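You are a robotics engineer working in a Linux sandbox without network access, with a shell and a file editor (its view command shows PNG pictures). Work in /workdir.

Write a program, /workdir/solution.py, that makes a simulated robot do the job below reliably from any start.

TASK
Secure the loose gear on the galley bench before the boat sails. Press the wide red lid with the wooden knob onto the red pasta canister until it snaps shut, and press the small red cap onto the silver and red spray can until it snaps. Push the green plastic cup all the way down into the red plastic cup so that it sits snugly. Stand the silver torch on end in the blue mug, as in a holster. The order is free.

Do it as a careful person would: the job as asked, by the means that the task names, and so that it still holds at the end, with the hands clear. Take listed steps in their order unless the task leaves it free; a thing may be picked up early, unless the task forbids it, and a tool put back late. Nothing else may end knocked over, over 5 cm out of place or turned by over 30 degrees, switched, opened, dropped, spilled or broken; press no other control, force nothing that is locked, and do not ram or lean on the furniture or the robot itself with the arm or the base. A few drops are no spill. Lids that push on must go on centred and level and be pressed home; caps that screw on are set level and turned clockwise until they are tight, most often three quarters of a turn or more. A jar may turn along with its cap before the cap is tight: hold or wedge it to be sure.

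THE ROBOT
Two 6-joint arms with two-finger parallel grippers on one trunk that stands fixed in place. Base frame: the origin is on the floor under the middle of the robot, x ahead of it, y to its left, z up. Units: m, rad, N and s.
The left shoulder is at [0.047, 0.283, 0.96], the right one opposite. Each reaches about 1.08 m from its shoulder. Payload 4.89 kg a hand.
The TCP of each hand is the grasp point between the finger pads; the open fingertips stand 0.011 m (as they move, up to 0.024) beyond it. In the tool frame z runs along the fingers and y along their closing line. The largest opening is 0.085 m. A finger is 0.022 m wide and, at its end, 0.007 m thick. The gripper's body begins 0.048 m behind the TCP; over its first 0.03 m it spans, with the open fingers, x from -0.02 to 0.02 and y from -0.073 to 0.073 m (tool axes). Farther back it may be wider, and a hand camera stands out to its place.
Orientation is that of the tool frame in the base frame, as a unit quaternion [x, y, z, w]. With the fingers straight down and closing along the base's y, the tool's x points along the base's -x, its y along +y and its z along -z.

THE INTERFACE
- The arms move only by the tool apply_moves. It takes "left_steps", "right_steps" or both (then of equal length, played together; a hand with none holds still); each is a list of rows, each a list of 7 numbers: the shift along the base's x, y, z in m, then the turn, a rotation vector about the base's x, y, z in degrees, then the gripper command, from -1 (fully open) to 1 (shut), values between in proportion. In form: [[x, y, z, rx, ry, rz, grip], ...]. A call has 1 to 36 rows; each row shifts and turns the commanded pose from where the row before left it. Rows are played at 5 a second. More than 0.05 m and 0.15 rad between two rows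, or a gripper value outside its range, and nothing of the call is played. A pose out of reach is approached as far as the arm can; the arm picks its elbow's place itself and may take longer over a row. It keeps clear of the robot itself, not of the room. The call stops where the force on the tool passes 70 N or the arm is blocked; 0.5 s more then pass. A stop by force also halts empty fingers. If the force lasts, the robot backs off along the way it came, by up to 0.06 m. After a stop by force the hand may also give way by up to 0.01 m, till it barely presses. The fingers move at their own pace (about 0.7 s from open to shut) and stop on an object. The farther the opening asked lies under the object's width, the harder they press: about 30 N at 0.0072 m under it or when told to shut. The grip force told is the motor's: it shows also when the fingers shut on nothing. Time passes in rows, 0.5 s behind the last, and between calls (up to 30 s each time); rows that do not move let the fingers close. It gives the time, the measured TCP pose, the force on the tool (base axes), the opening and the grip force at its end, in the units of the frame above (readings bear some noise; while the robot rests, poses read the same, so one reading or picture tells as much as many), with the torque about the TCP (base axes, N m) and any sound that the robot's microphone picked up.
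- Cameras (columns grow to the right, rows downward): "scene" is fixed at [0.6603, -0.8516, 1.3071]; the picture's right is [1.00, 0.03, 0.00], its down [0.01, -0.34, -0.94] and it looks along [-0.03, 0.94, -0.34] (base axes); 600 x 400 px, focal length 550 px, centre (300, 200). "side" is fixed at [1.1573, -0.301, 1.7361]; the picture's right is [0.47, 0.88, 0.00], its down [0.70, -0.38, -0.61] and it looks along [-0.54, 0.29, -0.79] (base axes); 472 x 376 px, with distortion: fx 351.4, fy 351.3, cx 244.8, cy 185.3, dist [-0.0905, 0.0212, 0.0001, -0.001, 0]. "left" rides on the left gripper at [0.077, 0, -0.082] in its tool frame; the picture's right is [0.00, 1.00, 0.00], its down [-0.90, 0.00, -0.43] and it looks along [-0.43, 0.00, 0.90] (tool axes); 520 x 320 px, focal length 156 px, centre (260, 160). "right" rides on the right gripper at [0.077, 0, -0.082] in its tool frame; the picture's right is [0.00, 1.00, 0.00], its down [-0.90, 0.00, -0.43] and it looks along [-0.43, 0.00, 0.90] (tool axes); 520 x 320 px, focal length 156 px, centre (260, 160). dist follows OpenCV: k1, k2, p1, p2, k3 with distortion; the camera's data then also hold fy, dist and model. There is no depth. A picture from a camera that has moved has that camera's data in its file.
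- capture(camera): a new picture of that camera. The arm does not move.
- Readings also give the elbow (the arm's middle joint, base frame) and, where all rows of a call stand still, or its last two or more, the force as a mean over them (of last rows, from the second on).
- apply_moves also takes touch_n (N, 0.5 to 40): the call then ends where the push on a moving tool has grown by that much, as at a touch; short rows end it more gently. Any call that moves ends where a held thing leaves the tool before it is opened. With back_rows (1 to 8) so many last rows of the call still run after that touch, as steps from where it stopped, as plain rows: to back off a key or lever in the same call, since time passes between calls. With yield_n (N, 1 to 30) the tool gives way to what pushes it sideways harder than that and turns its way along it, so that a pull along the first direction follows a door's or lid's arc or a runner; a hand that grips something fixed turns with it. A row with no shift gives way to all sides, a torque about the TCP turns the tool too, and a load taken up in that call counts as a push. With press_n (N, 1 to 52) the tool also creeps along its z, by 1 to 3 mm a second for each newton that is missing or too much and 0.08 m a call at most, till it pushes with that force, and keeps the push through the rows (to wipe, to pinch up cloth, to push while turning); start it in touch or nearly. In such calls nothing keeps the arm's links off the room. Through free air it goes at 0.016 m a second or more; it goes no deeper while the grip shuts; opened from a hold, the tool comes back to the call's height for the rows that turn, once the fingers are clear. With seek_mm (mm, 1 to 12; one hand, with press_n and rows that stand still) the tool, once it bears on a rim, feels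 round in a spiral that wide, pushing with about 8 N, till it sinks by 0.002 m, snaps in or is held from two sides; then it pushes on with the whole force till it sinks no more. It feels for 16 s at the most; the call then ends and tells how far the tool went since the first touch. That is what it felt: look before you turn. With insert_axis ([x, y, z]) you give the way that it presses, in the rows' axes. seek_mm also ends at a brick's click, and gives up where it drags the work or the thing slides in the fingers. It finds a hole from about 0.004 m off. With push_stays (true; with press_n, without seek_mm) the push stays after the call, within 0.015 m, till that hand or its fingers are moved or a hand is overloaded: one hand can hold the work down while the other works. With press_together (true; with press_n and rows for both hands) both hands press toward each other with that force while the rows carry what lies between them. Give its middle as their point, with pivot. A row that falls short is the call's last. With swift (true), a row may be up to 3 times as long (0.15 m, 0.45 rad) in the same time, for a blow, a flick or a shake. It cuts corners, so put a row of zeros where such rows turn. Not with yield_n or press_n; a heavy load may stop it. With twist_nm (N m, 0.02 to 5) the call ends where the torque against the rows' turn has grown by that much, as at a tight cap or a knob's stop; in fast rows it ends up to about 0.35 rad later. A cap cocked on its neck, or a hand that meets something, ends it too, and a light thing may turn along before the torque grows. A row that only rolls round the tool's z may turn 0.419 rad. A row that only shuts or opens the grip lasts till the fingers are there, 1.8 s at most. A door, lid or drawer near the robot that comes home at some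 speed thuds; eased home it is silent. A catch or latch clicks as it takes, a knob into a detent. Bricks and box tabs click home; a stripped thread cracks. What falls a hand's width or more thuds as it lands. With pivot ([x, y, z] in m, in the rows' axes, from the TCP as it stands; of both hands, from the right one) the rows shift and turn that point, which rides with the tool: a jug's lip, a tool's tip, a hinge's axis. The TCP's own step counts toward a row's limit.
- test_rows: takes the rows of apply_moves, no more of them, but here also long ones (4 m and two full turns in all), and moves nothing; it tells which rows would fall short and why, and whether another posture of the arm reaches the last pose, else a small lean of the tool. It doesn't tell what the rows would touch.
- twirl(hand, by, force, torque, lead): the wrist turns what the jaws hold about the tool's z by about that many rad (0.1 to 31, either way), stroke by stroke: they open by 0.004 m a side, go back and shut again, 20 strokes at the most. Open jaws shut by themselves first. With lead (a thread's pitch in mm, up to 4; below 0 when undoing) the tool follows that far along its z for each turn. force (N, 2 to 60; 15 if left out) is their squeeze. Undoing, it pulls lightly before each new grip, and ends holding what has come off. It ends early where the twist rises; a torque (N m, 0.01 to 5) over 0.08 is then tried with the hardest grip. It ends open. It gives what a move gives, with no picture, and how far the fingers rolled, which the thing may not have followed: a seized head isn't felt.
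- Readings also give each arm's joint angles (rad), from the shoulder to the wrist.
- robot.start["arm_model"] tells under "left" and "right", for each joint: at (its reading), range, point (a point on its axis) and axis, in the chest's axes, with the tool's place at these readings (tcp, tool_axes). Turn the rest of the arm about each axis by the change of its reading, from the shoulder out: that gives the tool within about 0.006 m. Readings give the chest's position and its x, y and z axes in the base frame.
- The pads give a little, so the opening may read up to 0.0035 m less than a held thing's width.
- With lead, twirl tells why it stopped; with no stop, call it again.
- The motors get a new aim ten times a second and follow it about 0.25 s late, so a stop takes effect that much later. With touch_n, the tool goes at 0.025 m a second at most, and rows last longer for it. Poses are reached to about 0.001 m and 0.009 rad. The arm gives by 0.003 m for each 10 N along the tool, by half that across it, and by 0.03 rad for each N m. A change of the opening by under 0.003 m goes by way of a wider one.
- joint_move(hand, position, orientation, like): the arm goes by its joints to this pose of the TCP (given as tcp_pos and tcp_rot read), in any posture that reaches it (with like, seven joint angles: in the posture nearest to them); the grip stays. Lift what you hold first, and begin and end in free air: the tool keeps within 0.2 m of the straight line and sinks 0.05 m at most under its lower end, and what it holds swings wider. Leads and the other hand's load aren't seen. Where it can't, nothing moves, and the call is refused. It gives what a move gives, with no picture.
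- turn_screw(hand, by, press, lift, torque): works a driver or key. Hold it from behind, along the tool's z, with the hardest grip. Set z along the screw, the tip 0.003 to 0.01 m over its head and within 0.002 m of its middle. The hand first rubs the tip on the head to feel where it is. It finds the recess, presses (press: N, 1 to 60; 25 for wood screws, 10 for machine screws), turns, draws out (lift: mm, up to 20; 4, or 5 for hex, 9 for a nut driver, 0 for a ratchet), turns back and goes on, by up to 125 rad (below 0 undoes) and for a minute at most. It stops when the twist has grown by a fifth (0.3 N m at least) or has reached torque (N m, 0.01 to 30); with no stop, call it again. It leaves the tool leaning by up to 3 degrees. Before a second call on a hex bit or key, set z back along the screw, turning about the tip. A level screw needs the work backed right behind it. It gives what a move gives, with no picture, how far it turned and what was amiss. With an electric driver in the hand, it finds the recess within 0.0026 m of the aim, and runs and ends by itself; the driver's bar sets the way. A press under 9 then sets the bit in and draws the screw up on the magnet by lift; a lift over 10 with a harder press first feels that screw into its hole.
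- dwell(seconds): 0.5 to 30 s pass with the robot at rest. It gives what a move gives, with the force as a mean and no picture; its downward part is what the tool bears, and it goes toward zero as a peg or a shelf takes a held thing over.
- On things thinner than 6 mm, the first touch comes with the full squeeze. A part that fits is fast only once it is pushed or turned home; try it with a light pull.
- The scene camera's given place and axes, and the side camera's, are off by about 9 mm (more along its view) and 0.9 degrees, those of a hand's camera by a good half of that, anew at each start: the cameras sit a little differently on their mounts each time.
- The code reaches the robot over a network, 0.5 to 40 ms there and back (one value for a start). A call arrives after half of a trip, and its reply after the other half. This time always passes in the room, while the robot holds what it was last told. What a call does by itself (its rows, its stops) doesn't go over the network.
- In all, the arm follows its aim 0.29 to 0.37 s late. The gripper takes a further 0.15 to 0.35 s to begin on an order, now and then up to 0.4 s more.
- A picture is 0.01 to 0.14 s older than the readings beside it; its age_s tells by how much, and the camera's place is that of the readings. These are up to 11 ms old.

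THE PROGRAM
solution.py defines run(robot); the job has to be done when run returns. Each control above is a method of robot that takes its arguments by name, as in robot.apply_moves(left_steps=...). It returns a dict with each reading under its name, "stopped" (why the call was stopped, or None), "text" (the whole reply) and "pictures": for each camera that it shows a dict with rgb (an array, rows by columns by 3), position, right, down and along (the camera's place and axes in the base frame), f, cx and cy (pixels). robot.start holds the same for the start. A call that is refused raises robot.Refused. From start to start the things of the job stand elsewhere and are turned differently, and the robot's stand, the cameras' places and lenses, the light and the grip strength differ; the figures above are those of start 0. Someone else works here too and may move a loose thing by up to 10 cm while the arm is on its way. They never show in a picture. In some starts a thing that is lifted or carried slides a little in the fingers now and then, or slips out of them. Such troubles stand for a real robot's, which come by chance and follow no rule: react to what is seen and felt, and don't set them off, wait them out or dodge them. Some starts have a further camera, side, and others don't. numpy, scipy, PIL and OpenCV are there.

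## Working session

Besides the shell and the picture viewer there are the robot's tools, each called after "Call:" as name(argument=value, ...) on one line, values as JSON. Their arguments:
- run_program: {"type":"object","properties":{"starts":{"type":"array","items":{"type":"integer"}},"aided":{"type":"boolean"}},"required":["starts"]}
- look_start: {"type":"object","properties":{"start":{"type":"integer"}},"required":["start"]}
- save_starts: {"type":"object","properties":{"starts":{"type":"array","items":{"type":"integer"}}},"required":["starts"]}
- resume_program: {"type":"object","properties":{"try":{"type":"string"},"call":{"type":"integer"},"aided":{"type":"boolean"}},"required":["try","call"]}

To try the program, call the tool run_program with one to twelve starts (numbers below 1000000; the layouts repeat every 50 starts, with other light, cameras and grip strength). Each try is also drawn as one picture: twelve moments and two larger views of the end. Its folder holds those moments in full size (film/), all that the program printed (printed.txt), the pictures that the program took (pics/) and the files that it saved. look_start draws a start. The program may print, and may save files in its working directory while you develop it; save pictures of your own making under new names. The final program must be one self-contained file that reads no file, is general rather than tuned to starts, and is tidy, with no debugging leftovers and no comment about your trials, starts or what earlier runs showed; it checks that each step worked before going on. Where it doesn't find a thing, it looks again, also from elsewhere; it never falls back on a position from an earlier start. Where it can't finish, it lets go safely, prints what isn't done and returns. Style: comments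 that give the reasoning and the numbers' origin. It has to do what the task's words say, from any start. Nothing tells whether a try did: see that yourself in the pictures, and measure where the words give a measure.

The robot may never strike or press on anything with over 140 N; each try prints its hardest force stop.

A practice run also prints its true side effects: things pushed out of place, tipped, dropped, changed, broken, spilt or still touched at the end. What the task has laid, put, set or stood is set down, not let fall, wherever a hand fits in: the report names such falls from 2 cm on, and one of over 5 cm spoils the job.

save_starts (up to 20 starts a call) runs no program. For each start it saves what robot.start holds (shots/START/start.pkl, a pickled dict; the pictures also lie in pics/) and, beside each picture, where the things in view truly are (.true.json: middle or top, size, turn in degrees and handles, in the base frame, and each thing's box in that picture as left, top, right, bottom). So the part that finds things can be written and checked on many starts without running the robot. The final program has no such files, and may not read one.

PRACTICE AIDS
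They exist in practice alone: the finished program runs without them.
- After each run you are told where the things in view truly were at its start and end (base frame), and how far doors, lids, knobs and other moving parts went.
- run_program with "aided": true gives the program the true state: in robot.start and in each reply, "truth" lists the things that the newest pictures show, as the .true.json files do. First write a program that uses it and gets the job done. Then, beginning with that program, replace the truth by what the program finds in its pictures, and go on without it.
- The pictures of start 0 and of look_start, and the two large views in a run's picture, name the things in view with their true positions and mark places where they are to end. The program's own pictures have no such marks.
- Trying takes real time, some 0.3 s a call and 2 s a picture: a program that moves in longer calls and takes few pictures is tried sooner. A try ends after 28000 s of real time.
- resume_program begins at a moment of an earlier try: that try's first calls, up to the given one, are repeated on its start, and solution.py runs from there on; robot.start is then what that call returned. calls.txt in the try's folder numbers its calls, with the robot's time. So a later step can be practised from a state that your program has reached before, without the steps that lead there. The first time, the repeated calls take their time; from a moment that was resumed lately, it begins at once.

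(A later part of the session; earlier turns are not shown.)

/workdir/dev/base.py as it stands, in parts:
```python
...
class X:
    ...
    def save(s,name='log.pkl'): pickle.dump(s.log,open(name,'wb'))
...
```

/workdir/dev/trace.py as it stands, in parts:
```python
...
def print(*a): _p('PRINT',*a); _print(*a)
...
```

Call:
run_program(starts=[1010,1011,1012,1013,1014,1015,1016,1017,1018,1019], aided=false)

```text
start 1010: the program ran to its end; ended at 262 s after 120 calls; force stops 0; side effects: none; picture: runs/082_start1010/film.png
truly, at the start (base frame, m): canister middle [0.703, -0.252, 0.927], turned 97.0 degrees; penetrating oil can middle [0.652, 0.249, 0.941], turned 175.0 degrees; plastic cup middle [0.741, 0.104, 0.911], turned 148.0 degrees; spare beaker top [0.745, -0.089, 0.864], turned -146.0 degrees; torch middle [0.517, 0.13, 0.882], turned -121.0 degrees; mug blue top [0.516, -0.15, 0.864], turned -112.0 degrees; lid middle [0.61, 0.33, 0.883], turned -90.0 degrees; enamel mug middle [0.51, -0.164, 0.9], turned -112.0 degrees; dish brush middle [0.735, 0.47, 0.88], turned -88.0 degrees; lid middle [0.59, -0.41, 0.882], turned -90.0 degrees; dish cloth middle [0.84, 0.181, 0.862]
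truly, at the end (base frame, m): canister middle [0.703, -0.252, 0.927], turned 97.0 degrees; penetrating oil can middle [0.652, 0.248, 0.941], turned 175.0 degrees; plastic cup middle [0.744, -0.089, 0.954], turned 138.0 degrees; spare beaker top [0.743, -0.089, 0.864], turned -146.0 degrees; torch middle [0.513, -0.149, 0.946], turned -31.0 degrees; mug blue top [0.516, -0.15, 0.864], turned -112.0 degrees; lid middle [0.703, -0.252, 1.003], turned -70.0 degrees; plastic cup middle [0.743, -0.089, 0.91], turned -146.0 degrees; cereal bowl middle [0.9, -0.11, 0.894], turned -90.0 degrees; teaspoon middle [0.995, -0.1, 0.867], turned -85.0 degrees; funnel middle [1.015, -0.28, 0.922], turned -90.0 degrees; enamel mug middle [0.51, -0.164, 0.9], turned -112.0 degrees; lid middle [1.14, -0.185, 1.07], turned -90.0 degrees; flask cup middle [1.14, -0.28, 1.092], turned -90.0 degrees; spray bottle trigger middle [1.117, -0.356, 1.085], turned to -0.0 degrees (shut 0.0, open 20.0); water bottle middle [1.14, -0.185, 0.966], turned -90.0 degrees
truly, parts that move: top drawer unit drawer slides from 0 (shut) to 475 (open) mm: 0 at the start, 0 to 0 on the way, 0 at the end; spray bottle trigger turns from 0 (shut) to 20 (open) degrees: -0 at the start, -0 to -0 on the way, -0 at the end; kitchen scale tare button slides from 0 (shut) to 2 (open) mm: -0 at the start, -0 to -0 on the way, -0 at the end

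start 1011: the program ran to its end; ended at 276 s after 138 calls; force stops 0; side effects: none; picture: runs/082_start1011/film.png
truly, at the start (base frame, m): canister middle [0.772, -0.241, 0.927], turned 96.0 degrees; penetrating oil can middle [0.602, 0.223, 0.941], turned -62.0 degrees; plastic cup middle [0.784, 0.166, 0.911], turned -129.0 degrees; spare beaker top [0.743, -0.062, 0.864], turned -47.0 degrees; torch middle [0.492, 0.183, 0.882], turned 93.0 degrees; mug blue top [0.592, -0.209, 0.864], turned 78.0 degrees; enamel mug middle [0.595, -0.194, 0.9], turned 78.0 degrees; lid middle [0.61, 0.38, 0.883], turned -90.0 degrees; lid middle [0.59, -0.36, 0.882], turned -90.0 degrees; plastic cup middle [0.743, -0.062, 0.91], turned -47.0 degrees
truly, at the end (base frame, m): canister middle [0.771, -0.241, 0.927], turned 96.0 degrees; penetrating oil can middle [0.602, 0.223, 0.941], turned -62.0 degrees; plastic cup middle [0.743, -0.061, 0.954], turned -149.0 degrees; torch middle [0.589, -0.211, 0.946], turned -51.0 degrees; mug blue top [0.592, -0.209, 0.864], turned 78.0 degrees; plastic cup middle [0.744, -0.061, 0.91], turned -47.0 degrees; cereal bowl middle [0.9, -0.06, 0.894], turned -90.0 degrees; lid middle [0.771, -0.241, 1.003], turned -80.0 degrees; lid middle [0.602, 0.223, 1.013], turned -110.0 degrees; teaspoon middle [0.995, -0.05, 0.867], turned -85.0 degrees; dish cloth middle [0.84, 0.231, 0.862]; enamel mug middle [0.595, -0.194, 0.9], turned 78.0 degrees; lid middle [1.14, -0.135, 1.07], turned -90.0 degrees; funnel middle [1.015, -0.23, 0.922], turned -90.0 degrees; water bottle middle [1.14, -0.135, 0.966], turned -90.0 degrees; flask cup middle [1.14, -0.23, 1.092], turned -90.0 degrees
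truly, parts that move: top drawer unit drawer slides from 0 (shut) to 475 (open) mm: 0 at the start, 0 to 0 on the way, 0 at the end; spray bottle trigger turns from 0 (shut) to 20 (open) degrees: -0 at the start, -0 to -0 on the way, -0 at the end; kitchen scale tare button slides from 0 (shut) to 2 (open) mm: -0 at the start, -0 to -0 on the way, -0 at the end; second drawer unit drawer slides from 0 (shut) to 475 (open) mm: 0 at the start, 0 to 0 on the way, 0 at the end; pan locker door turns from 0 (shut) to 108 (open) degrees: 0 at the start, 0 to 0 on the way, 0 at the end

start 1012: the program ran to its end; ended at 615 s after 272 calls; force stops 0; side effects: none; picture: runs/082_start1012/film.png
truly, at the start (base frame, m): canister middle [0.953, -0.273, 0.927], turned -114.0 degrees; penetrating oil can middle [0.763, 0.211, 0.941], turned -7.0 degrees; plastic cup middle [0.904, 0.285, 0.911], turned 71.0 degrees; spare beaker top [0.803, -0.181, 0.864], turned -177.0 degrees; torch middle [0.63, 0.166, 0.882], turned 102.0 degrees; mug blue top [0.657, -0.112, 0.864], turned 16.0 degrees
truly, at the end (base frame, m): canister middle [0.953, -0.273, 0.927], turned -114.0 degrees; penetrating oil can middle [0.764, 0.21, 0.941], turned -7.0 degrees; plastic cup middle [0.803, -0.179, 0.954], turned -26.0 degrees; spare beaker top [0.803, -0.179, 0.864], turned -176.0 degrees; torch middle [0.652, -0.103, 0.946], turned -61.0 degrees; mug blue top [0.657, -0.112, 0.864], turned 16.0 degrees; lid middle [0.764, 0.21, 1.013], turned -100.0 degrees; dish cloth middle [0.946, 0.227, 0.878]; enamel mug middle [0.671, -0.108, 0.9], turned 16.0 degrees; cereal bowl middle [1.0, -0.06, 0.894], turned -90.0 degrees; plastic cup middle [0.803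, -0.179, 0.91], turned -176.0 degrees; dish brush middle [0.835, 0.52, 0.88], turned -88.0 degrees
truly, parts that move: top drawer unit drawer slides from 0 (shut) to 475 (open) mm: 0 at the start, 0 to 0 on the way, 0 at the end; spray bottle trigger turns from 0 (shut) to 20 (open) degrees: -0 at the start, -0 to -0 on the way, -0 at the end; kitchen scale tare button slides from 0 (shut) to 2 (open) mm: -0 at the start, -0 to -0 on the way, -0 at the end
Beginning again: the dish cloth has caught on the green cup.

start 1013: the program ran to its end; ended at 252 s after 125 calls; force stops 0; side effects: none; picture: runs/082_start1013/film.png
truly, at the start (base frame, m): canister middle [0.871, -0.221, 0.927], turned 5.0 degrees; penetrating oil can middle [0.49, 0.467, 0.941], turned 138.0 degrees; plastic cup middle [0.786, 0.258, 0.911], turned 52.0 degrees; spare beaker top [0.76, 0.074, 0.864], turned -136.0 degrees; torch middle [0.534, 0.217, 0.882], turned 176.0 degrees; mug blue top [0.587, -0.1, 0.864], turned 150.0 degrees; lid middle [0.61, 0.43, 0.883], turned -90.0 degrees; kettle lid middle [0.725, -0.767, 1.045], turned -90.0 degrees; plastic cup middle [0.76, 0.074, 0.91], turned -136.0 degrees; stove kettle middle [0.725, -0.75, 1.02], turned -90.0 degrees
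truly, at the end (base frame, m): canister middle [0.871, -0.221, 0.927], turned 5.0 degrees; penetrating oil can middle [0.491, 0.467, 0.941], turned 138.0 degrees; plastic cup middle [0.76, 0.073, 0.954], turned 42.0 degrees; spare beaker top [0.76, 0.073, 0.864], turned -136.0 degrees; torch middle [0.582, -0.099, 0.946], turned -21.0 degrees; mug blue top [0.587, -0.1, 0.864], turned 150.0 degrees; plastic cup middle [0.76, 0.073, 0.91], turned -136.0 degrees; cereal bowl middle [0.9, -0.01, 0.894], turned -90.0 degrees; lid middle [0.871, -0.221, 1.003], turned 140.0 degrees; teaspoon middle [0.995, 0.0, 0.867], turned -85.0 degrees; enamel mug middle [0.574, -0.093, 0.9], turned 150.0 degrees; lid middle [1.14, -0.085, 1.07], turned -90.0 degrees; funnel middle [1.015, -0.18, 0.922], turned -90.0 degrees; dish cloth middle [0.84, 0.281, 0.862]; flask cup middle [1.14, -0.18, 1.092], turned -90.0 degrees; water bottle middle [1.14, -0.085, 0.966], turned -90.0 degrees
truly, parts that move: top drawer unit drawer slides from 0 (shut) to 475 (open) mm: 0 at the start, 0 to 0 on the way, 0 at the end; kitchen scale tare button slides from 0 (shut) to 2 (open) mm: -0 at the start, -0 to -0 on the way, -0 at the end; spray bottle trigger turns from 0 (shut) to 20 (open) degrees: -0 at the start, -0 to -0 on the way, -0 at the end; dial turns from 0 (shut) to 355 (open) degrees: 0 at the start, 0 to 0 on the way, 0 at the end

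start 1014: the program ran to its end; ended at 339 s after 159 calls; force stops 0; side effects: none; picture: runs/082_start1014/film.png
truly, at the start (base frame, m): canister middle [0.83, -0.203, 0.927], turned 170.0 degrees; penetrating oil can middle [0.685, 0.204, 0.941], turned -173.0 degrees; plastic cup middle [0.782, 0.233, 0.911], turned 14.0 degrees; spare beaker top [0.806, 0.036, 0.864], turned -169.0 degrees; torch middle [0.546, 0.02, 0.882], turned 84.0 degrees; mug blue top [0.64, -0.127, 0.864], turned 85.0 degrees; lid middle [0.66, 0.43, 0.883], turned -90.0 degrees; enamel mug middle [0.641, -0.112, 0.9], turned 85.0 degrees
truly, at the end (base frame, m): canister middle [0.83, -0.203, 0.927], turned 170.0 degrees; penetrating oil can middle [0.685, 0.204, 0.941], turned -173.0 degrees; plastic cup middle [0.806, 0.036, 0.955], turned -105.0 degrees; spare beaker top [0.806, 0.036, 0.864], turned -168.0 degrees; torch middle [0.638, -0.13, 0.946], turned -12.0 degrees; mug blue top [0.64, -0.127, 0.864], turned 85.0 degrees; lid middle [0.685, 0.204, 1.013], turned -111.0 degrees; plastic cup middle [0.806, 0.036, 0.91], turned -168.0 degrees; cereal bowl middle [0.95, -0.01, 0.894], turned -90.0 degrees; dish cloth middle [0.89, 0.281, 0.862]; lid middle [0.83, -0.203, 1.003], turned -80.0 degrees; teaspoon middle [1.045, 0.0, 0.867], turned -85.0 degrees; enamel mug middle [0.641, -0.112, 0.9], turned 85.0 degrees; lid middle [1.19, -0.085, 1.07], turned -90.0 degrees; funnel middle [1.065, -0.18, 0.922], turned -90.0 degrees; water bottle middle [1.19, -0.085, 0.966], turned -90.0 degrees
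truly, parts that move: top drawer unit drawer slides from 0 (shut) to 475 (open) mm: 0 at the start, 0 to 0 on the way, 0 at the end; spray bottle trigger turns from 0 (shut) to 20 (open) degrees: -0 at the start, -0 to -0 on the way, -0 at the end; kitchen scale tare button slides from 0 (shut) to 2 (open) mm: -0 at the start, -0 to -0 on the way, -0 at the end; second drawer unit drawer slides from 0 (shut) to 475 (open) mm: 0 at the start, 0 to 0 on the way, 0 at the end; third drawer unit drawer slides from 0 (shut) to 475 (open) mm: 0 at the start, 0 to 0 on the way, 0 at the end; pan locker door turns from 0 (shut) to 108 (open) degrees: 0 at the start, 0 to 0 on the way, 0 at the end

start 1015: the program ran to its end; ended at 283 s after 133 calls; force stops 0; side effects: none; picture: runs/082_start1015/film.png
truly, at the start (base frame, m): canister middle [0.816, -0.221, 0.927], turned 165.0 degrees; penetrating oil can middle [0.688, 0.229, 0.941], turned 4.0 degrees; plastic cup middle [0.898, 0.212, 0.911], turned 146.0 degrees; spare beaker top [0.763, -0.042, 0.864], turned -86.0 degrees; torch middle [0.613, 0.128, 0.882], turned -11.0 degrees; mug blue top [0.562, -0.057, 0.864], turned -93.0 degrees; enamel mug middle [0.561, -0.072, 0.9], turned -93.0 degrees; lid middle [0.64, -0.31, 0.882], turned -90.0 degrees; plastic cup middle [0.763, -0.042, 0.91], turned -86.0 degrees; lid middle [0.66, 0.43, 0.883], turned -90.0 degrees
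truly, at the end (base frame, m): canister middle [0.816, -0.221, 0.927], turned 165.0 degrees; penetrating oil can middle [0.689, 0.228, 0.941], turned 3.0 degrees; plastic cup middle [0.764, -0.043, 0.954], turned 125.0 degrees; spare beaker top [0.764, -0.043, 0.864], turned -85.0 degrees; torch middle [0.568, -0.062, 0.946], turned 134.0 degrees; mug blue top [0.562, -0.057, 0.864], turned -93.0 degrees; lid middle [0.816, -0.221, 1.003], turned -79.0 degrees; plastic cup middle [0.764, -0.043, 0.91], turned -85.0 degrees; cereal bowl middle [0.95, -0.01, 0.894], turned -90.0 degrees; enamel mug middle [0.561, -0.072, 0.9], turned -93.0 degrees; funnel middle [1.065, -0.18, 0.922], turned -90.0 degrees; lid middle [0.689, 0.228, 1.013], turned -111.0 degrees; teaspoon middle [1.045, 0.0, 0.867], turned -85.0 degrees; kitchen scale middle [0.89, -0.395, 0.869], turned -90.0 degrees; lid middle [1.19, -0.085, 1.07], turned -90.0 degrees; flask cup middle [1.19, -0.18, 1.092], turned -90.0 degrees
truly, parts that move: top drawer unit drawer slides from 0 (shut) to 475 (open) mm: 0 at the start, 0 to 0 on the way, 0 at the end; spray bottle trigger turns from 0 (shut) to 20 (open) degrees: -0 at the start, -0 to -0 on the way, -0 at the end; kitchen scale tare button slides from 0 (shut) to 2 (open) mm: -0 at the start, -0 to -0 on the way, -0 at the end; second drawer unit drawer slides from 0 (shut) to 475 (open) mm: 0 at the start, 0 to 0 on the way, 0 at the end; third drawer unit drawer slides from 0 (shut) to 475 (open) mm: 0 at the start, 0 to 0 on the way, 0 at the end; pan locker door turns from 0 (shut) to 108 (open) degrees: 0 at the start, 0 to 0 on the way, 0 at the end

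start 1016: the program ran to its end; ended at 355 s after 174 calls; force stops 0; side effects: none; picture: runs/082_start1016/film.png
truly, at the start (base frame, m): canister middle [0.758, -0.203, 0.927], turned -123.0 degrees; penetrating oil can middle [0.535, 0.247, 0.941], turned -59.0 degrees; plastic cup middle [0.904, 0.216, 0.911], turned 124.0 degrees; spare beaker top [0.75, 0.033, 0.864], turned -26.0 degrees; torch middle [0.546, 0.073, 0.882], turned -125.0 degrees; mug blue top [0.562, -0.171, 0.864], turned 29.0 degrees; enamel mug middle [0.575, -0.164, 0.9], turned 29.0 degrees; lid middle [0.61, 0.43, 0.883], turned -90.0 degrees; lid middle [0.59, -0.31, 0.882], turned -90.0 degrees; plastic cup middle [0.75, 0.033, 0.91], turned -26.0 degrees; dish cloth middle [0.84, 0.281, 0.862]; dish brush middle [0.735, 0.57, 0.88], turned -88.0 degrees
truly, at the end (base frame, m): canister middle [0.758, -0.203, 0.927], turned -123.0 degrees; penetrating oil can middle [0.535, 0.247, 0.941], turned -58.0 degrees; plastic cup middle [0.75, 0.033, 0.955], turned 115.0 degrees; spare beaker top [0.75, 0.033, 0.864], turned -24.0 degrees; torch middle [0.563, -0.171, 0.946], turned -11.0 degrees; mug blue top [0.562, -0.171, 0.864], turned 29.0 degrees; plastic cup middle [0.75, 0.033, 0.91], turned -24.0 degrees; cereal bowl middle [0.9, -0.01, 0.894], turned -90.0 degrees; lid middle [0.535, 0.247, 1.013], turned -91.0 degrees; lid middle [0.758, -0.203, 1.003], turned -90.0 degrees; dish cloth middle [0.84, 0.281, 0.862]; teaspoon middle [0.995, 0.0, 0.867], turned -85.0 degrees; lid middle [1.14, -0.085, 1.07], turned -90.0 degrees; enamel mug middle [0.575, -0.164, 0.9], turned 29.0 degrees; funnel middle [1.015, -0.18, 0.922], turned -90.0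 degrees; water bottle middle [1.14, -0.085, 0.966], turned -90.0 degrees
truly, parts that move: top drawer unit drawer slides from 0 (shut) to 475 (open) mm: 0 at the start, 0 to 0 on the way, 0 at the end; spray bottle trigger turns from 0 (shut) to 20 (open) degrees: -0 at the start, -0 to -0 on the way, -0 at the end; kitchen scale tare button slides from 0 (shut) to 2 (open) mm: -0 at the start, -0 to -0 on the way, -0 at the end; pan locker door turns from 0 (shut) to 108 (open) degrees: 0 at the start, 0 to 0 on the way, 0 at the end
Beginning again: the right hand lost its hold.
Beginning again: the left hand lost its hold.

start 1017: the program ran to its end; ended at 294 s after 136 calls; force stops 0; side effects: none; picture: runs/082_start1017/film.png
truly, at the start (base frame, m): canister middle [0.829, -0.273, 0.927], turned 85.0 degrees; penetrating oil can middle [0.598, 0.486, 0.941], turned -101.0 degrees; plastic cup middle [0.866, 0.188, 0.911], turned -76.0 degrees; spare beaker top [0.738, -0.108, 0.864], turned -135.0 degrees; torch middle [0.549, 0.013, 0.882], turned 138.0 degrees; mug blue top [0.591, -0.16, 0.864], turned 145.0 degrees; enamel mug middle [0.579, -0.152, 0.9], turned 145.0 degrees; lid middle [0.61, 0.38, 0.883], turned -90.0 degrees; lid middle [0.59, -0.36, 0.882], turned -90.0 degrees; plastic cup middle [0.738, -0.108, 0.91], turned -135.0 degrees
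truly, at the end (base frame, m): canister middle [0.829, -0.273, 0.927], turned 85.0 degrees; penetrating oil can middle [0.599, 0.486, 0.941], turned -101.0 degrees; plastic cup middle [0.739, -0.108, 0.954], turned -101.0 degrees; spare beaker top [0.739, -0.108, 0.864], turned -134.0 degrees; torch middle [0.589, -0.153, 0.946], turned -91.0 degrees; mug blue top [0.591, -0.16, 0.864], turned 145.0 degrees; lid middle [0.829, -0.273, 1.003], turned -80.0 degrees; plastic cup middle [0.739, -0.108, 0.91], turned -134.0 degrees; enamel mug middle [0.579, -0.152, 0.9], turned 145.0 degrees; cereal bowl middle [0.9, -0.06, 0.894], turned -90.0 degrees; funnel middle [1.015, -0.23, 0.922], turned -90.0 degrees; teaspoon middle [0.995, -0.05, 0.867], turned -85.0 degrees; kitchen scale middle [0.84, -0.445, 0.869], turned -90.0 degrees; spray bottle trigger middle [1.117, -0.306, 1.085], turned to -0.0 degrees (shut 0.0, open 20.0); kitchen scale tare button middle [0.754, -0.5, 0.879], slid to -0.0 (shut 0.0, open 0.002); flask cup middle [1.14, -0.23, 1.092], turned -90.0 degrees
truly, parts that move: spray bottle trigger turns from 0 (shut) to 20 (open) degrees: -0 at the start, -0 to -0 on the way, -0 at the end; kitchen scale tare button slides from 0 (shut) to 2 (open) mm: -0 at the start, -0 to -0 on the way, -0 at the end; dial turns from 0 (shut) to 355 (open) degrees: 0 at the start, 0 to 0 on the way, 0 at the end

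start 1018: the program ran to its end; ended at 300 s after 147 calls; force stops 0; side effects: none; picture: runs/082_start1018/film.png
truly, at the start (base frame, m): canister middle [0.73, -0.25, 0.927], turned -90.0 degrees; penetrating oil can middle [0.658, 0.2, 0.941], turned -102.0 degrees; plastic cup middle [0.808, 0.219, 0.911], turned 4.0 degrees; spare beaker top [0.843, -0.214, 0.864], turned -167.0 degrees; torch middle [0.538, 0.165, 0.882], turned 114.0 degrees; mug blue top [0.662, -0.058, 0.864], turned 172.0 degrees; lid middle [0.61, 0.38, 0.883], turned -90.0 degrees; enamel mug middle [0.647, -0.056, 0.9], turned 172.0 degrees; lid middle [0.59, -0.36, 0.882], turned -90.0 degrees
truly, at the end (base frame, m): canister middle [0.73, -0.25, 0.927], turned -90.0 degrees; penetrating oil can middle [0.658, 0.2, 0.941], turned -102.0 degrees; plastic cup middle [0.843, -0.215, 0.954], turned -67.0 degrees; spare beaker top [0.843, -0.215, 0.864], turned -167.0 degrees; torch middle [0.658, -0.055, 0.946], turned -51.0 degrees; mug blue top [0.662, -0.058, 0.864], turned 172.0 degrees; lid middle [0.73, -0.25, 1.003], turned -80.0 degrees; plastic cup middle [0.843, -0.215, 0.91], turned -167.0 degrees; flask cup middle [1.14, -0.23, 1.092], turned -90.0 degrees; lid middle [1.14, -0.135, 1.07], turned -90.0 degrees; spray bottle trigger middle [1.117, -0.306, 1.085], turned to -0.0 degrees (shut 0.0, open 20.0); funnel middle [1.015, -0.23, 0.922], turned -90.0 degrees; cereal bowl middle [0.9, -0.06, 0.894], turned -90.0 degrees; vacuum flask middle [1.14, -0.23, 0.986], turned -90.0 degrees; teaspoon middle [0.995, -0.05, 0.867], turned -85.0 degrees; water bottle middle [1.14, -0.135, 0.966], turned -90.0 degrees
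truly, parts that move: top drawer unit drawer slides from 0 (shut) to 475 (open) mm: 0 at the start, 0 to 0 on the way, 0 at the end; spray bottle trigger turns from 0 (shut) to 20 (open) degrees: -0 at the start, -0 to -0 on the way, -0 at the end; kitchen scale tare button slides from 0 (shut) to 2 (open) mm: -0 at the start, -0 to -0 on the way, -0 at the end; pan locker door turns from 0 (shut) to 108 (open) degrees: 0 at the start, 0 to 0 on the way, 0 at the end
Beginning again: the torch needs another grasp.
Beginning again: the torch needs another grasp.

start 1019: the program ran to its end; ended at 357 s after 164 calls; force stops 0; side effects: none; picture: runs/082_start1019/film.png
truly, at the start (base frame, m): canister middle [0.918, -0.268, 0.927], turned 81.0 degrees; penetrating oil can middle [0.534, 0.389, 0.941], turned 151.0 degrees; plastic cup middle [0.776, 0.144, 0.911], turned -41.0 degrees; spare beaker top [0.791, -0.214, 0.864], turned 174.0 degrees; torch middle [0.56, 0.035, 0.882], turned -67.0 degrees; mug blue top [0.601, -0.184, 0.864], turned 154.0 degrees; lid middle [0.66, 0.38, 0.883], turned -90.0 degrees
truly, at the end (base frame, m): canister middle [0.918, -0.268, 0.927], turned 82.0 degrees; penetrating oil can middle [0.535, 0.39, 0.941], turned 151.0 degrees; plastic cup middle [0.792, -0.214, 0.954], turned -62.0 degrees; spare beaker top [0.792, -0.214, 0.864], turned 173.0 degrees; torch middle [0.603, -0.189, 0.946], turned 119.0 degrees; mug blue top [0.601, -0.184, 0.864], turned 154.0 degrees; lid middle [0.918, -0.268, 1.003], turned -80.0 degrees; plastic cup middle [0.792, -0.214, 0.91], turned 173.0 degrees; kitchen scale middle [0.89, -0.445, 0.869], turned -90.0 degrees; lid middle [0.535, 0.39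, 1.013], turned -87.0 degrees; kitchen scale tare button middle [0.804, -0.5, 0.879], slid to -0.0 (shut 0.0, open 0.002); funnel middle [1.065, -0.23, 0.922], turned -90.0 degrees; enamel mug middle [0.588, -0.177, 0.9], turned 154.0 degrees; cereal bowl middle [0.95, -0.06, 0.894], turned -90.0 degrees; spray bottle trigger middle [1.167, -0.306, 1.085], turned to -0.0 degrees (shut 0.0, open 20.0); flask cup middle [1.19, -0.23, 1.092], turned -90.0 degrees
truly, parts that move: top drawer unit drawer slides from 0 (shut) to 475 (open) mm: 0 at the start, 0 to 0 on the way, 0 at the end; spray bottle trigger turns from 0 (shut) to 20 (open) degrees: -0 at the start, -0 to -0 on the way, -0 at the end; kitchen scale tare button slides from 0 (shut) to 2 (open) mm: -0 at the start, -0 to -0 on the way, -0 at the end; pan locker door turns from 0 (shut) to 108 (open) degrees: 0 at the start, 0 to 0 on the way, 0 at the end
Beginning again: the right hand lost its hold.
Beginning again: the torch is not where it was.
```

```bash
cd /workdir; md5sum solution.py; ls runs | tail -15; ls runs/082_start1010 runs/082_start1010/film
```

```text
362c461c0bc347d529a09df75362dac9  solution.py
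079_start345
080_start348
080_start353
081_start395
081_start398
082_start1010
082_start1011
082_start1012
082_start1013
082_start1014
082_start1015
082_start1016
082_start1017
082_start1018
082_start1019
runs/082_start1010:
calls.txt
film
film.png
pics
printed.txt
solution.py

runs/082_start1010/film:
00_0s.png
01_22s.png
02_35s.png
03_70s.png
04_83s.png
05_105s.png
06_122s.png
07_146s.png
08_165s.png
09_205s.png
10_230s.png
11_262s.png
```

View /workdir/runs/082_start1010/film.png

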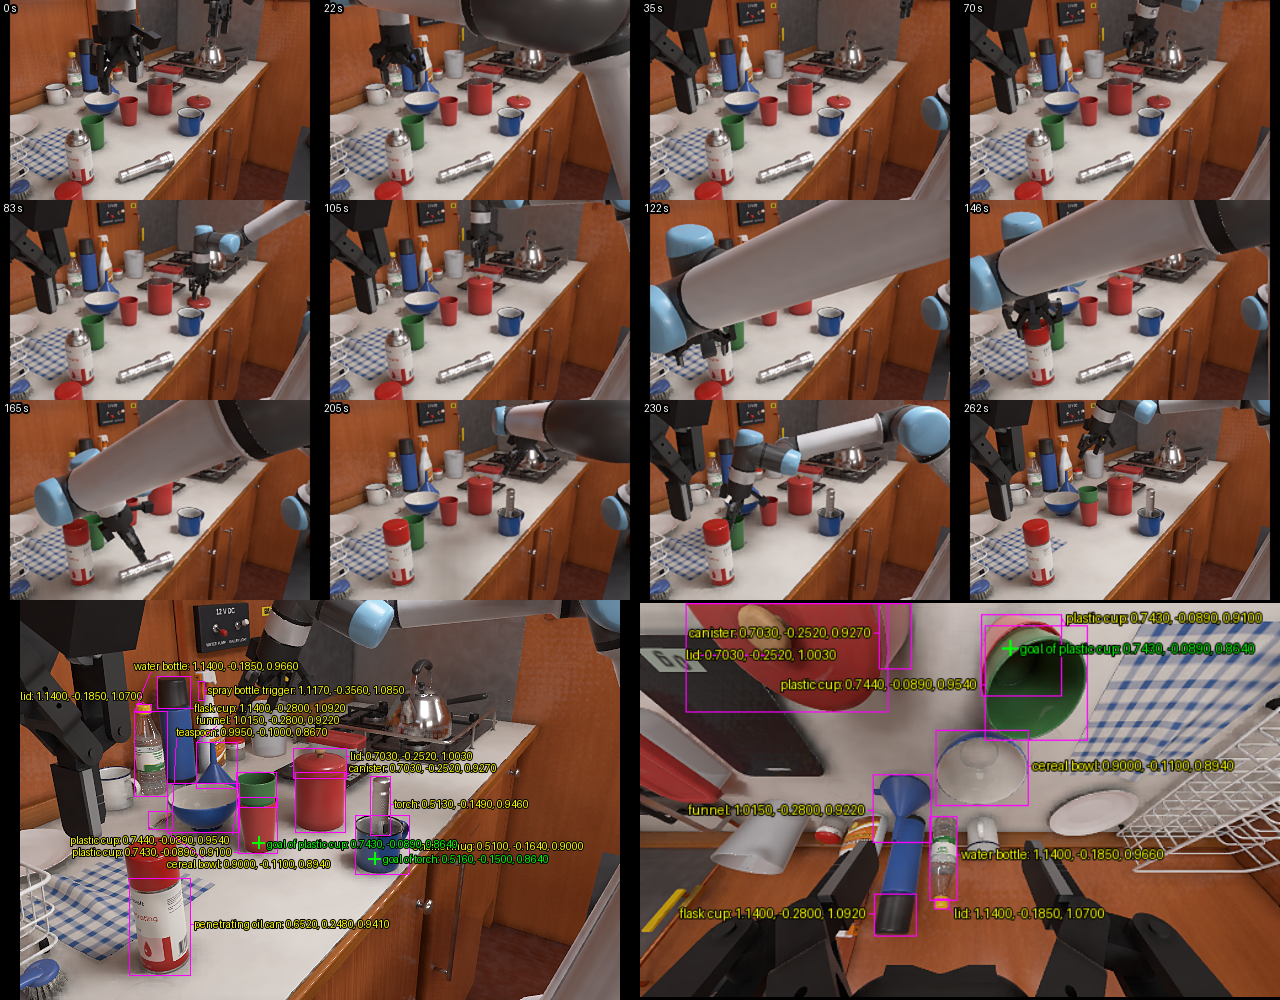

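View /workdir/runs/082_start1012/film.png

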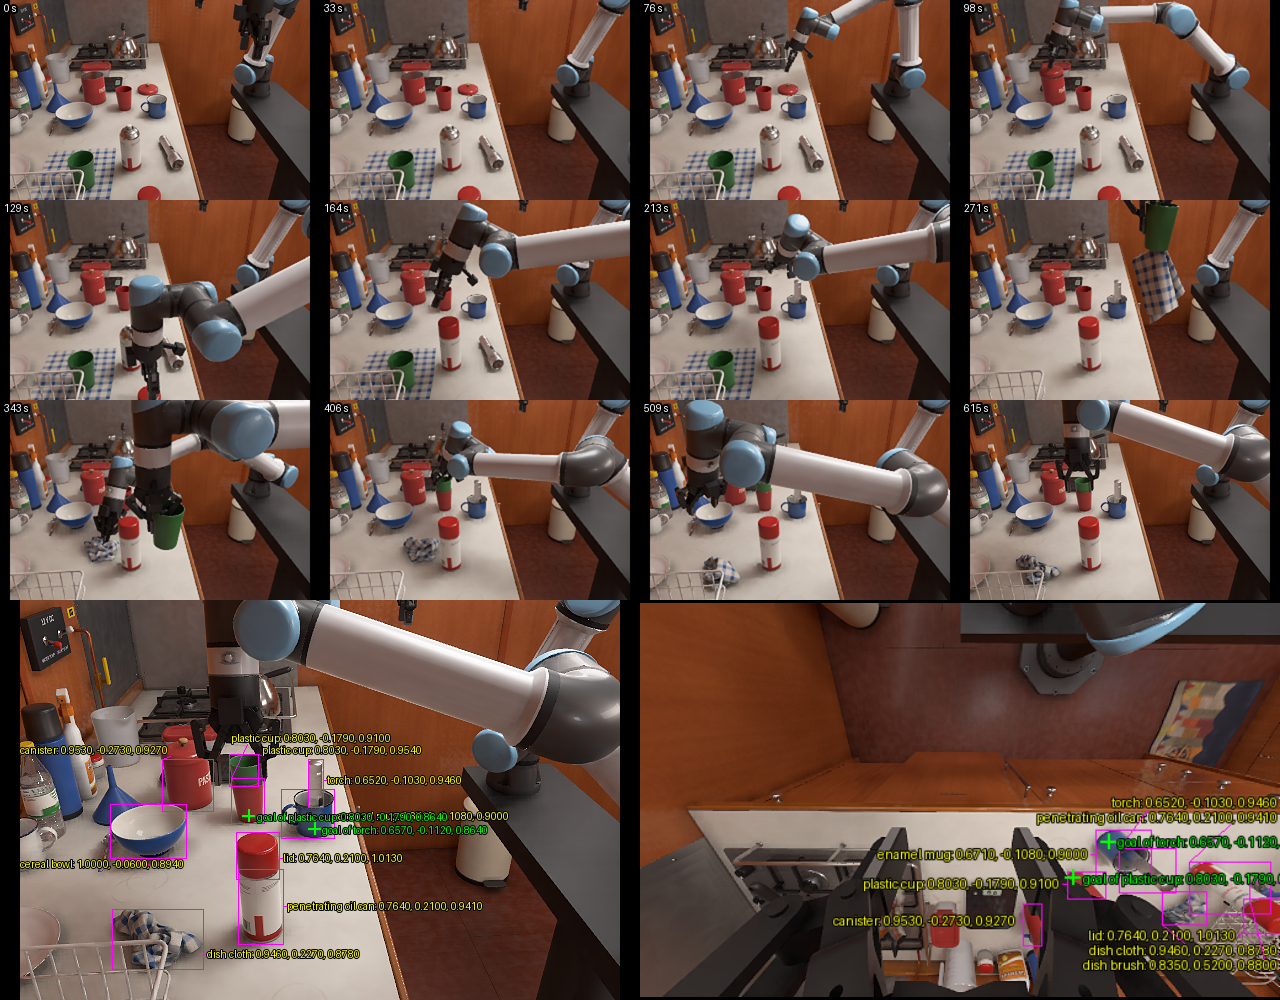

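```bash
cd /workdir; for s in 1010 1012 1013 1017 1018; do echo "== $s"; cat runs/082_start$s/printed.txt; ls runs/082_start$s/pics | tail -6; done
```

```text
== 1010
133_right.json
133_right.png
143_right.json
143_right.png
145_right.json
145_right.png
== 1012
Beginning again: the dish cloth has caught on the green cup.
291_left.json
291_left.png
309_left.json
309_left.png
311_left.json
311_left.png
== 1013
136_left.json
136_left.png
146_left.json
146_left.png
148_left.json
148_left.png
== 1017
149_left.json
149_left.png
162_left.json
162_left.png
164_left.json
164_left.png
== 1018
Beginning again: the torch needs another grasp.
Beginning again: the torch needs another grasp.
161_right.json
161_right.png
172_right.json
172_right.png
174_right.json
174_right.png
```

View /workdir/runs/082_start1013/film.png

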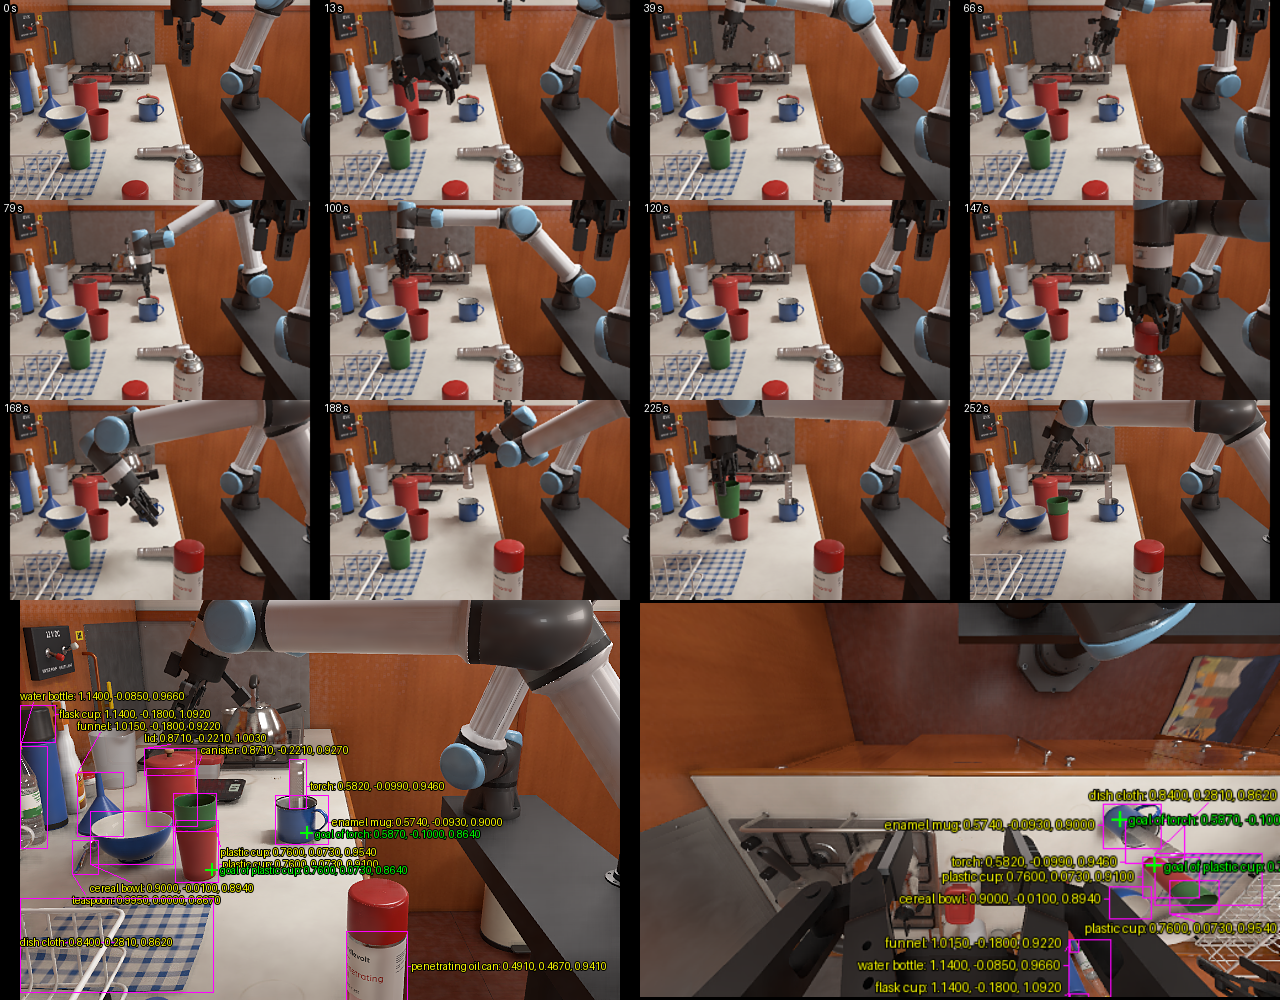

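View /workdir/runs/082_start1017/film.png

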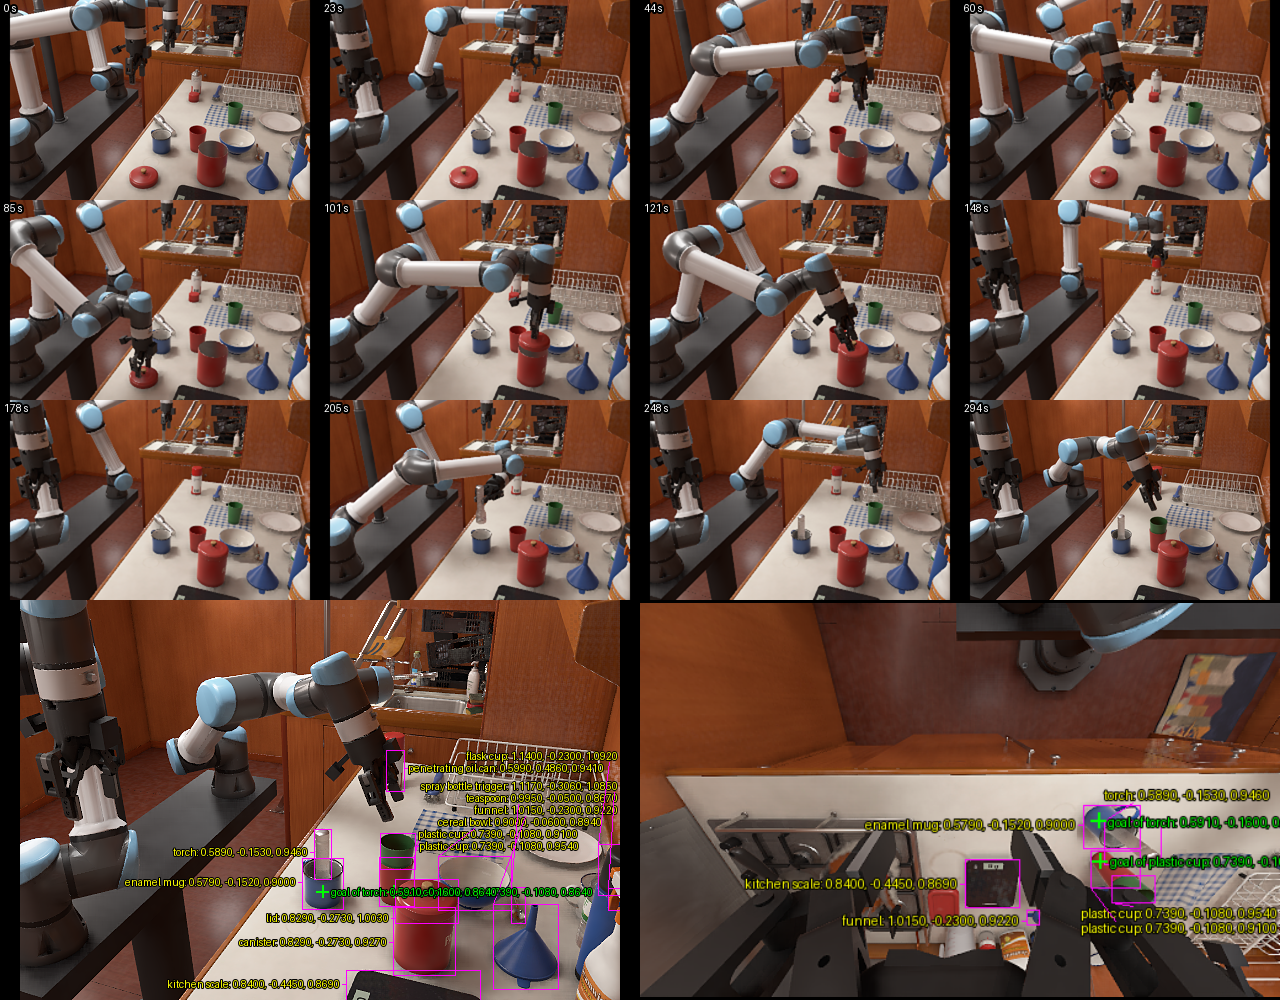

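View /workdir/runs/082_start1018/film.png

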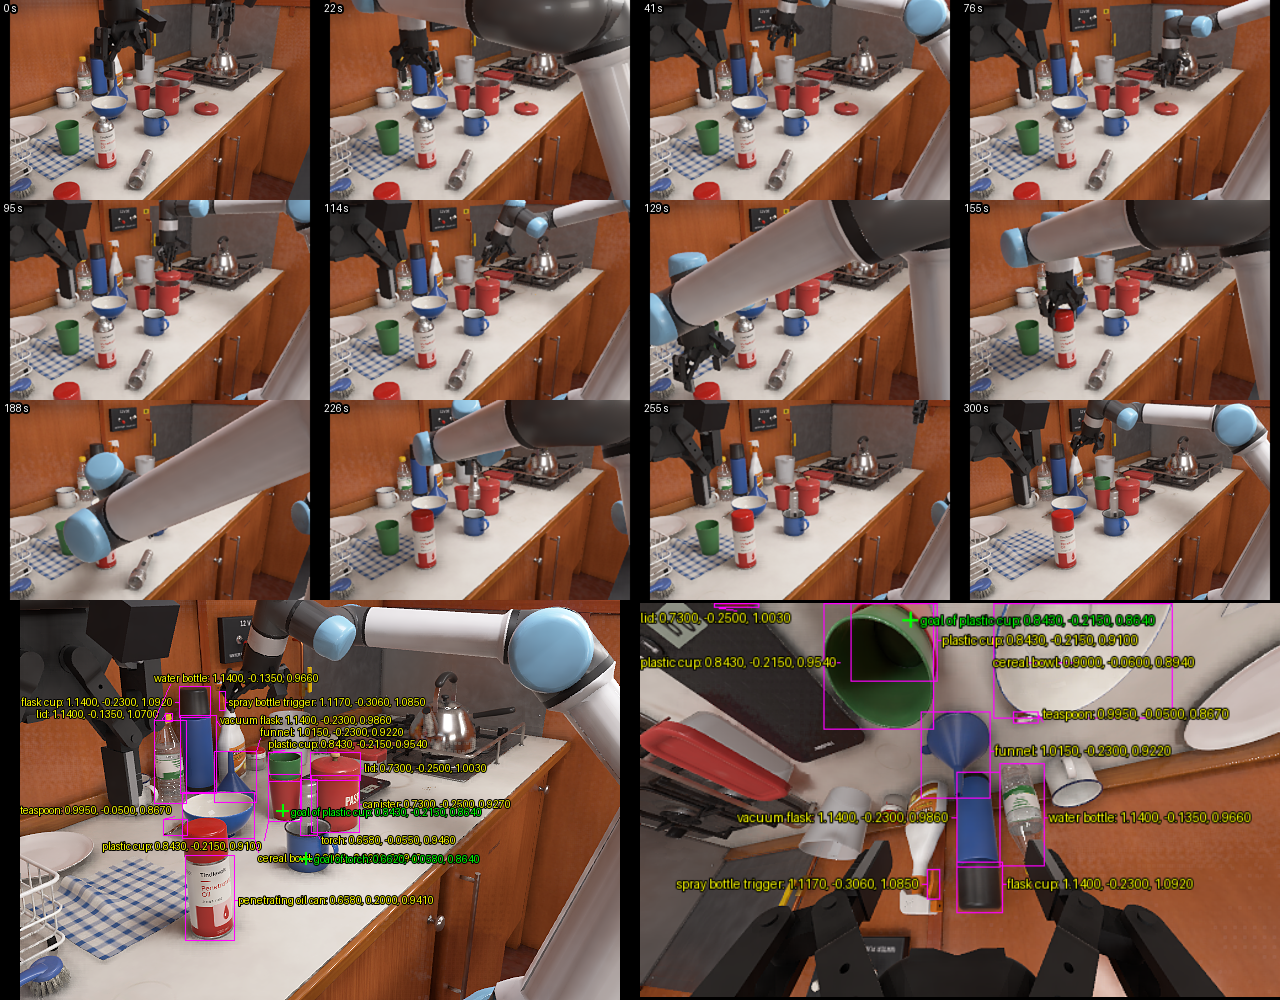

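```bash
cd /workdir; for s in 1010 1011 1012 1013 1014 1015 1016 1017 1018 1019; do echo "== $s"; cat runs/082_start$s/printed.txt; grep -i -c -E "click|snap" runs/082_start$s/calls.txt; done; head -20 runs/082_start1012/calls.txt; grep -i -E "click|snap|thud" runs/082_start101?/calls.txt | cut -c1-260 | head -60
```

```text
== 1010
0
== 1011
0
== 1012
Beginning again: the dish cloth has caught on the green cup.
0
== 1013
0
== 1014
0
== 1015
0
== 1016
Beginning again: the right hand lost its hold.
Beginning again: the left hand lost its hold.
0
== 1017
0
== 1018
Beginning again: the torch needs another grasp.
Beginning again: the torch needs another grasp.
0
== 1019
Beginning again: the right hand lost its hold.
Beginning again: the torch is not where it was.
0
1 2.3 s apply_moves
2 6.0 s apply_moves
3 6.0 s capture
4 9.6 s apply_moves
5 9.6 s capture
6 14.2 s apply_moves
7 14.2 s capture
8 20.9 s apply_moves
9 20.9 s capture
10 25.4 s apply_moves
11 25.4 s capture
12 32.8 s apply_moves
13 36.7 s apply_moves
14 36.7 s capture
15 40.3 s apply_moves
16 40.3 s capture
17 44.8 s apply_moves
18 44.8 s capture
19 51.6 s apply_moves
20 51.6 s capture
```

```bash
cd /workdir; ls runs/082_start1012/film; python3 - <<'E'
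from PIL import Image
import glob
fs=sorted(glob.glob('runs/082_start1012/film/*.png'))
ims=[Image.open(f).convert('RGB') for f in fs]
print(ims[0].size)
sel=[0,5,7,11]
W=Image.new('RGB',(4*400,400))
for k,i in enumerate(sel):
    w,h=ims[i].size
    s=w/600
    W.paste(ims[i].crop((int(120*s),int(100*s),int(270*s),int(250*s))).resize((400,400),Image.LANCZOS),(k*400,0))
W.save('/tmp/lid1012.png')
E
grep -n -i -E "click|snap" solution.py | head -40
```

```text
00_0s.png
01_33s.png
02_76s.png
03_98s.png
04_129s.png
05_164s.png
06_213s.png
07_271s.png
08_343s.png
09_406s.png
10_509s.png
11_615s.png
(640, 400)
1:"""Secure the loose gear on the galley bench: two snap lids, two cups and a torch.
813:    fit: str              # "snap", "snug" or "loose"
825:# profiles; the pushes are somewhat over what it takes to snap or to seat each thing.
828:        room=0.0115, opening=0.06, push=15, lead=0.008, fit="snap", tips=(0.045, 0.023)),
830:        room=0.02, opening=FULL_OPENING, push=22, lead=0.008, fit="snap", tips=(0.01, 0.046)),
1370:            if job.fit == "snap" and self.shortfall(job, arm) > job.lead:
1372:        if self.shortfall(job, arm) > job.lead and "snap" not in arm.heard:
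1387:            if not arm.push(max(self.shortfall(job, arm), 0) + 0.012, force, 0.001) and "snap" not in arm.heard:
1390:            if "snap" in arm.heard if job.fit == "snap" else self.shortfall(job, arm) < 0.002:
1434:        if met and ("snap" in arm.heard or arm.tcp[2] < pose[2] + 0.002):
1487:        if guided and job.fit == "snap" and self.presses < 2:
```

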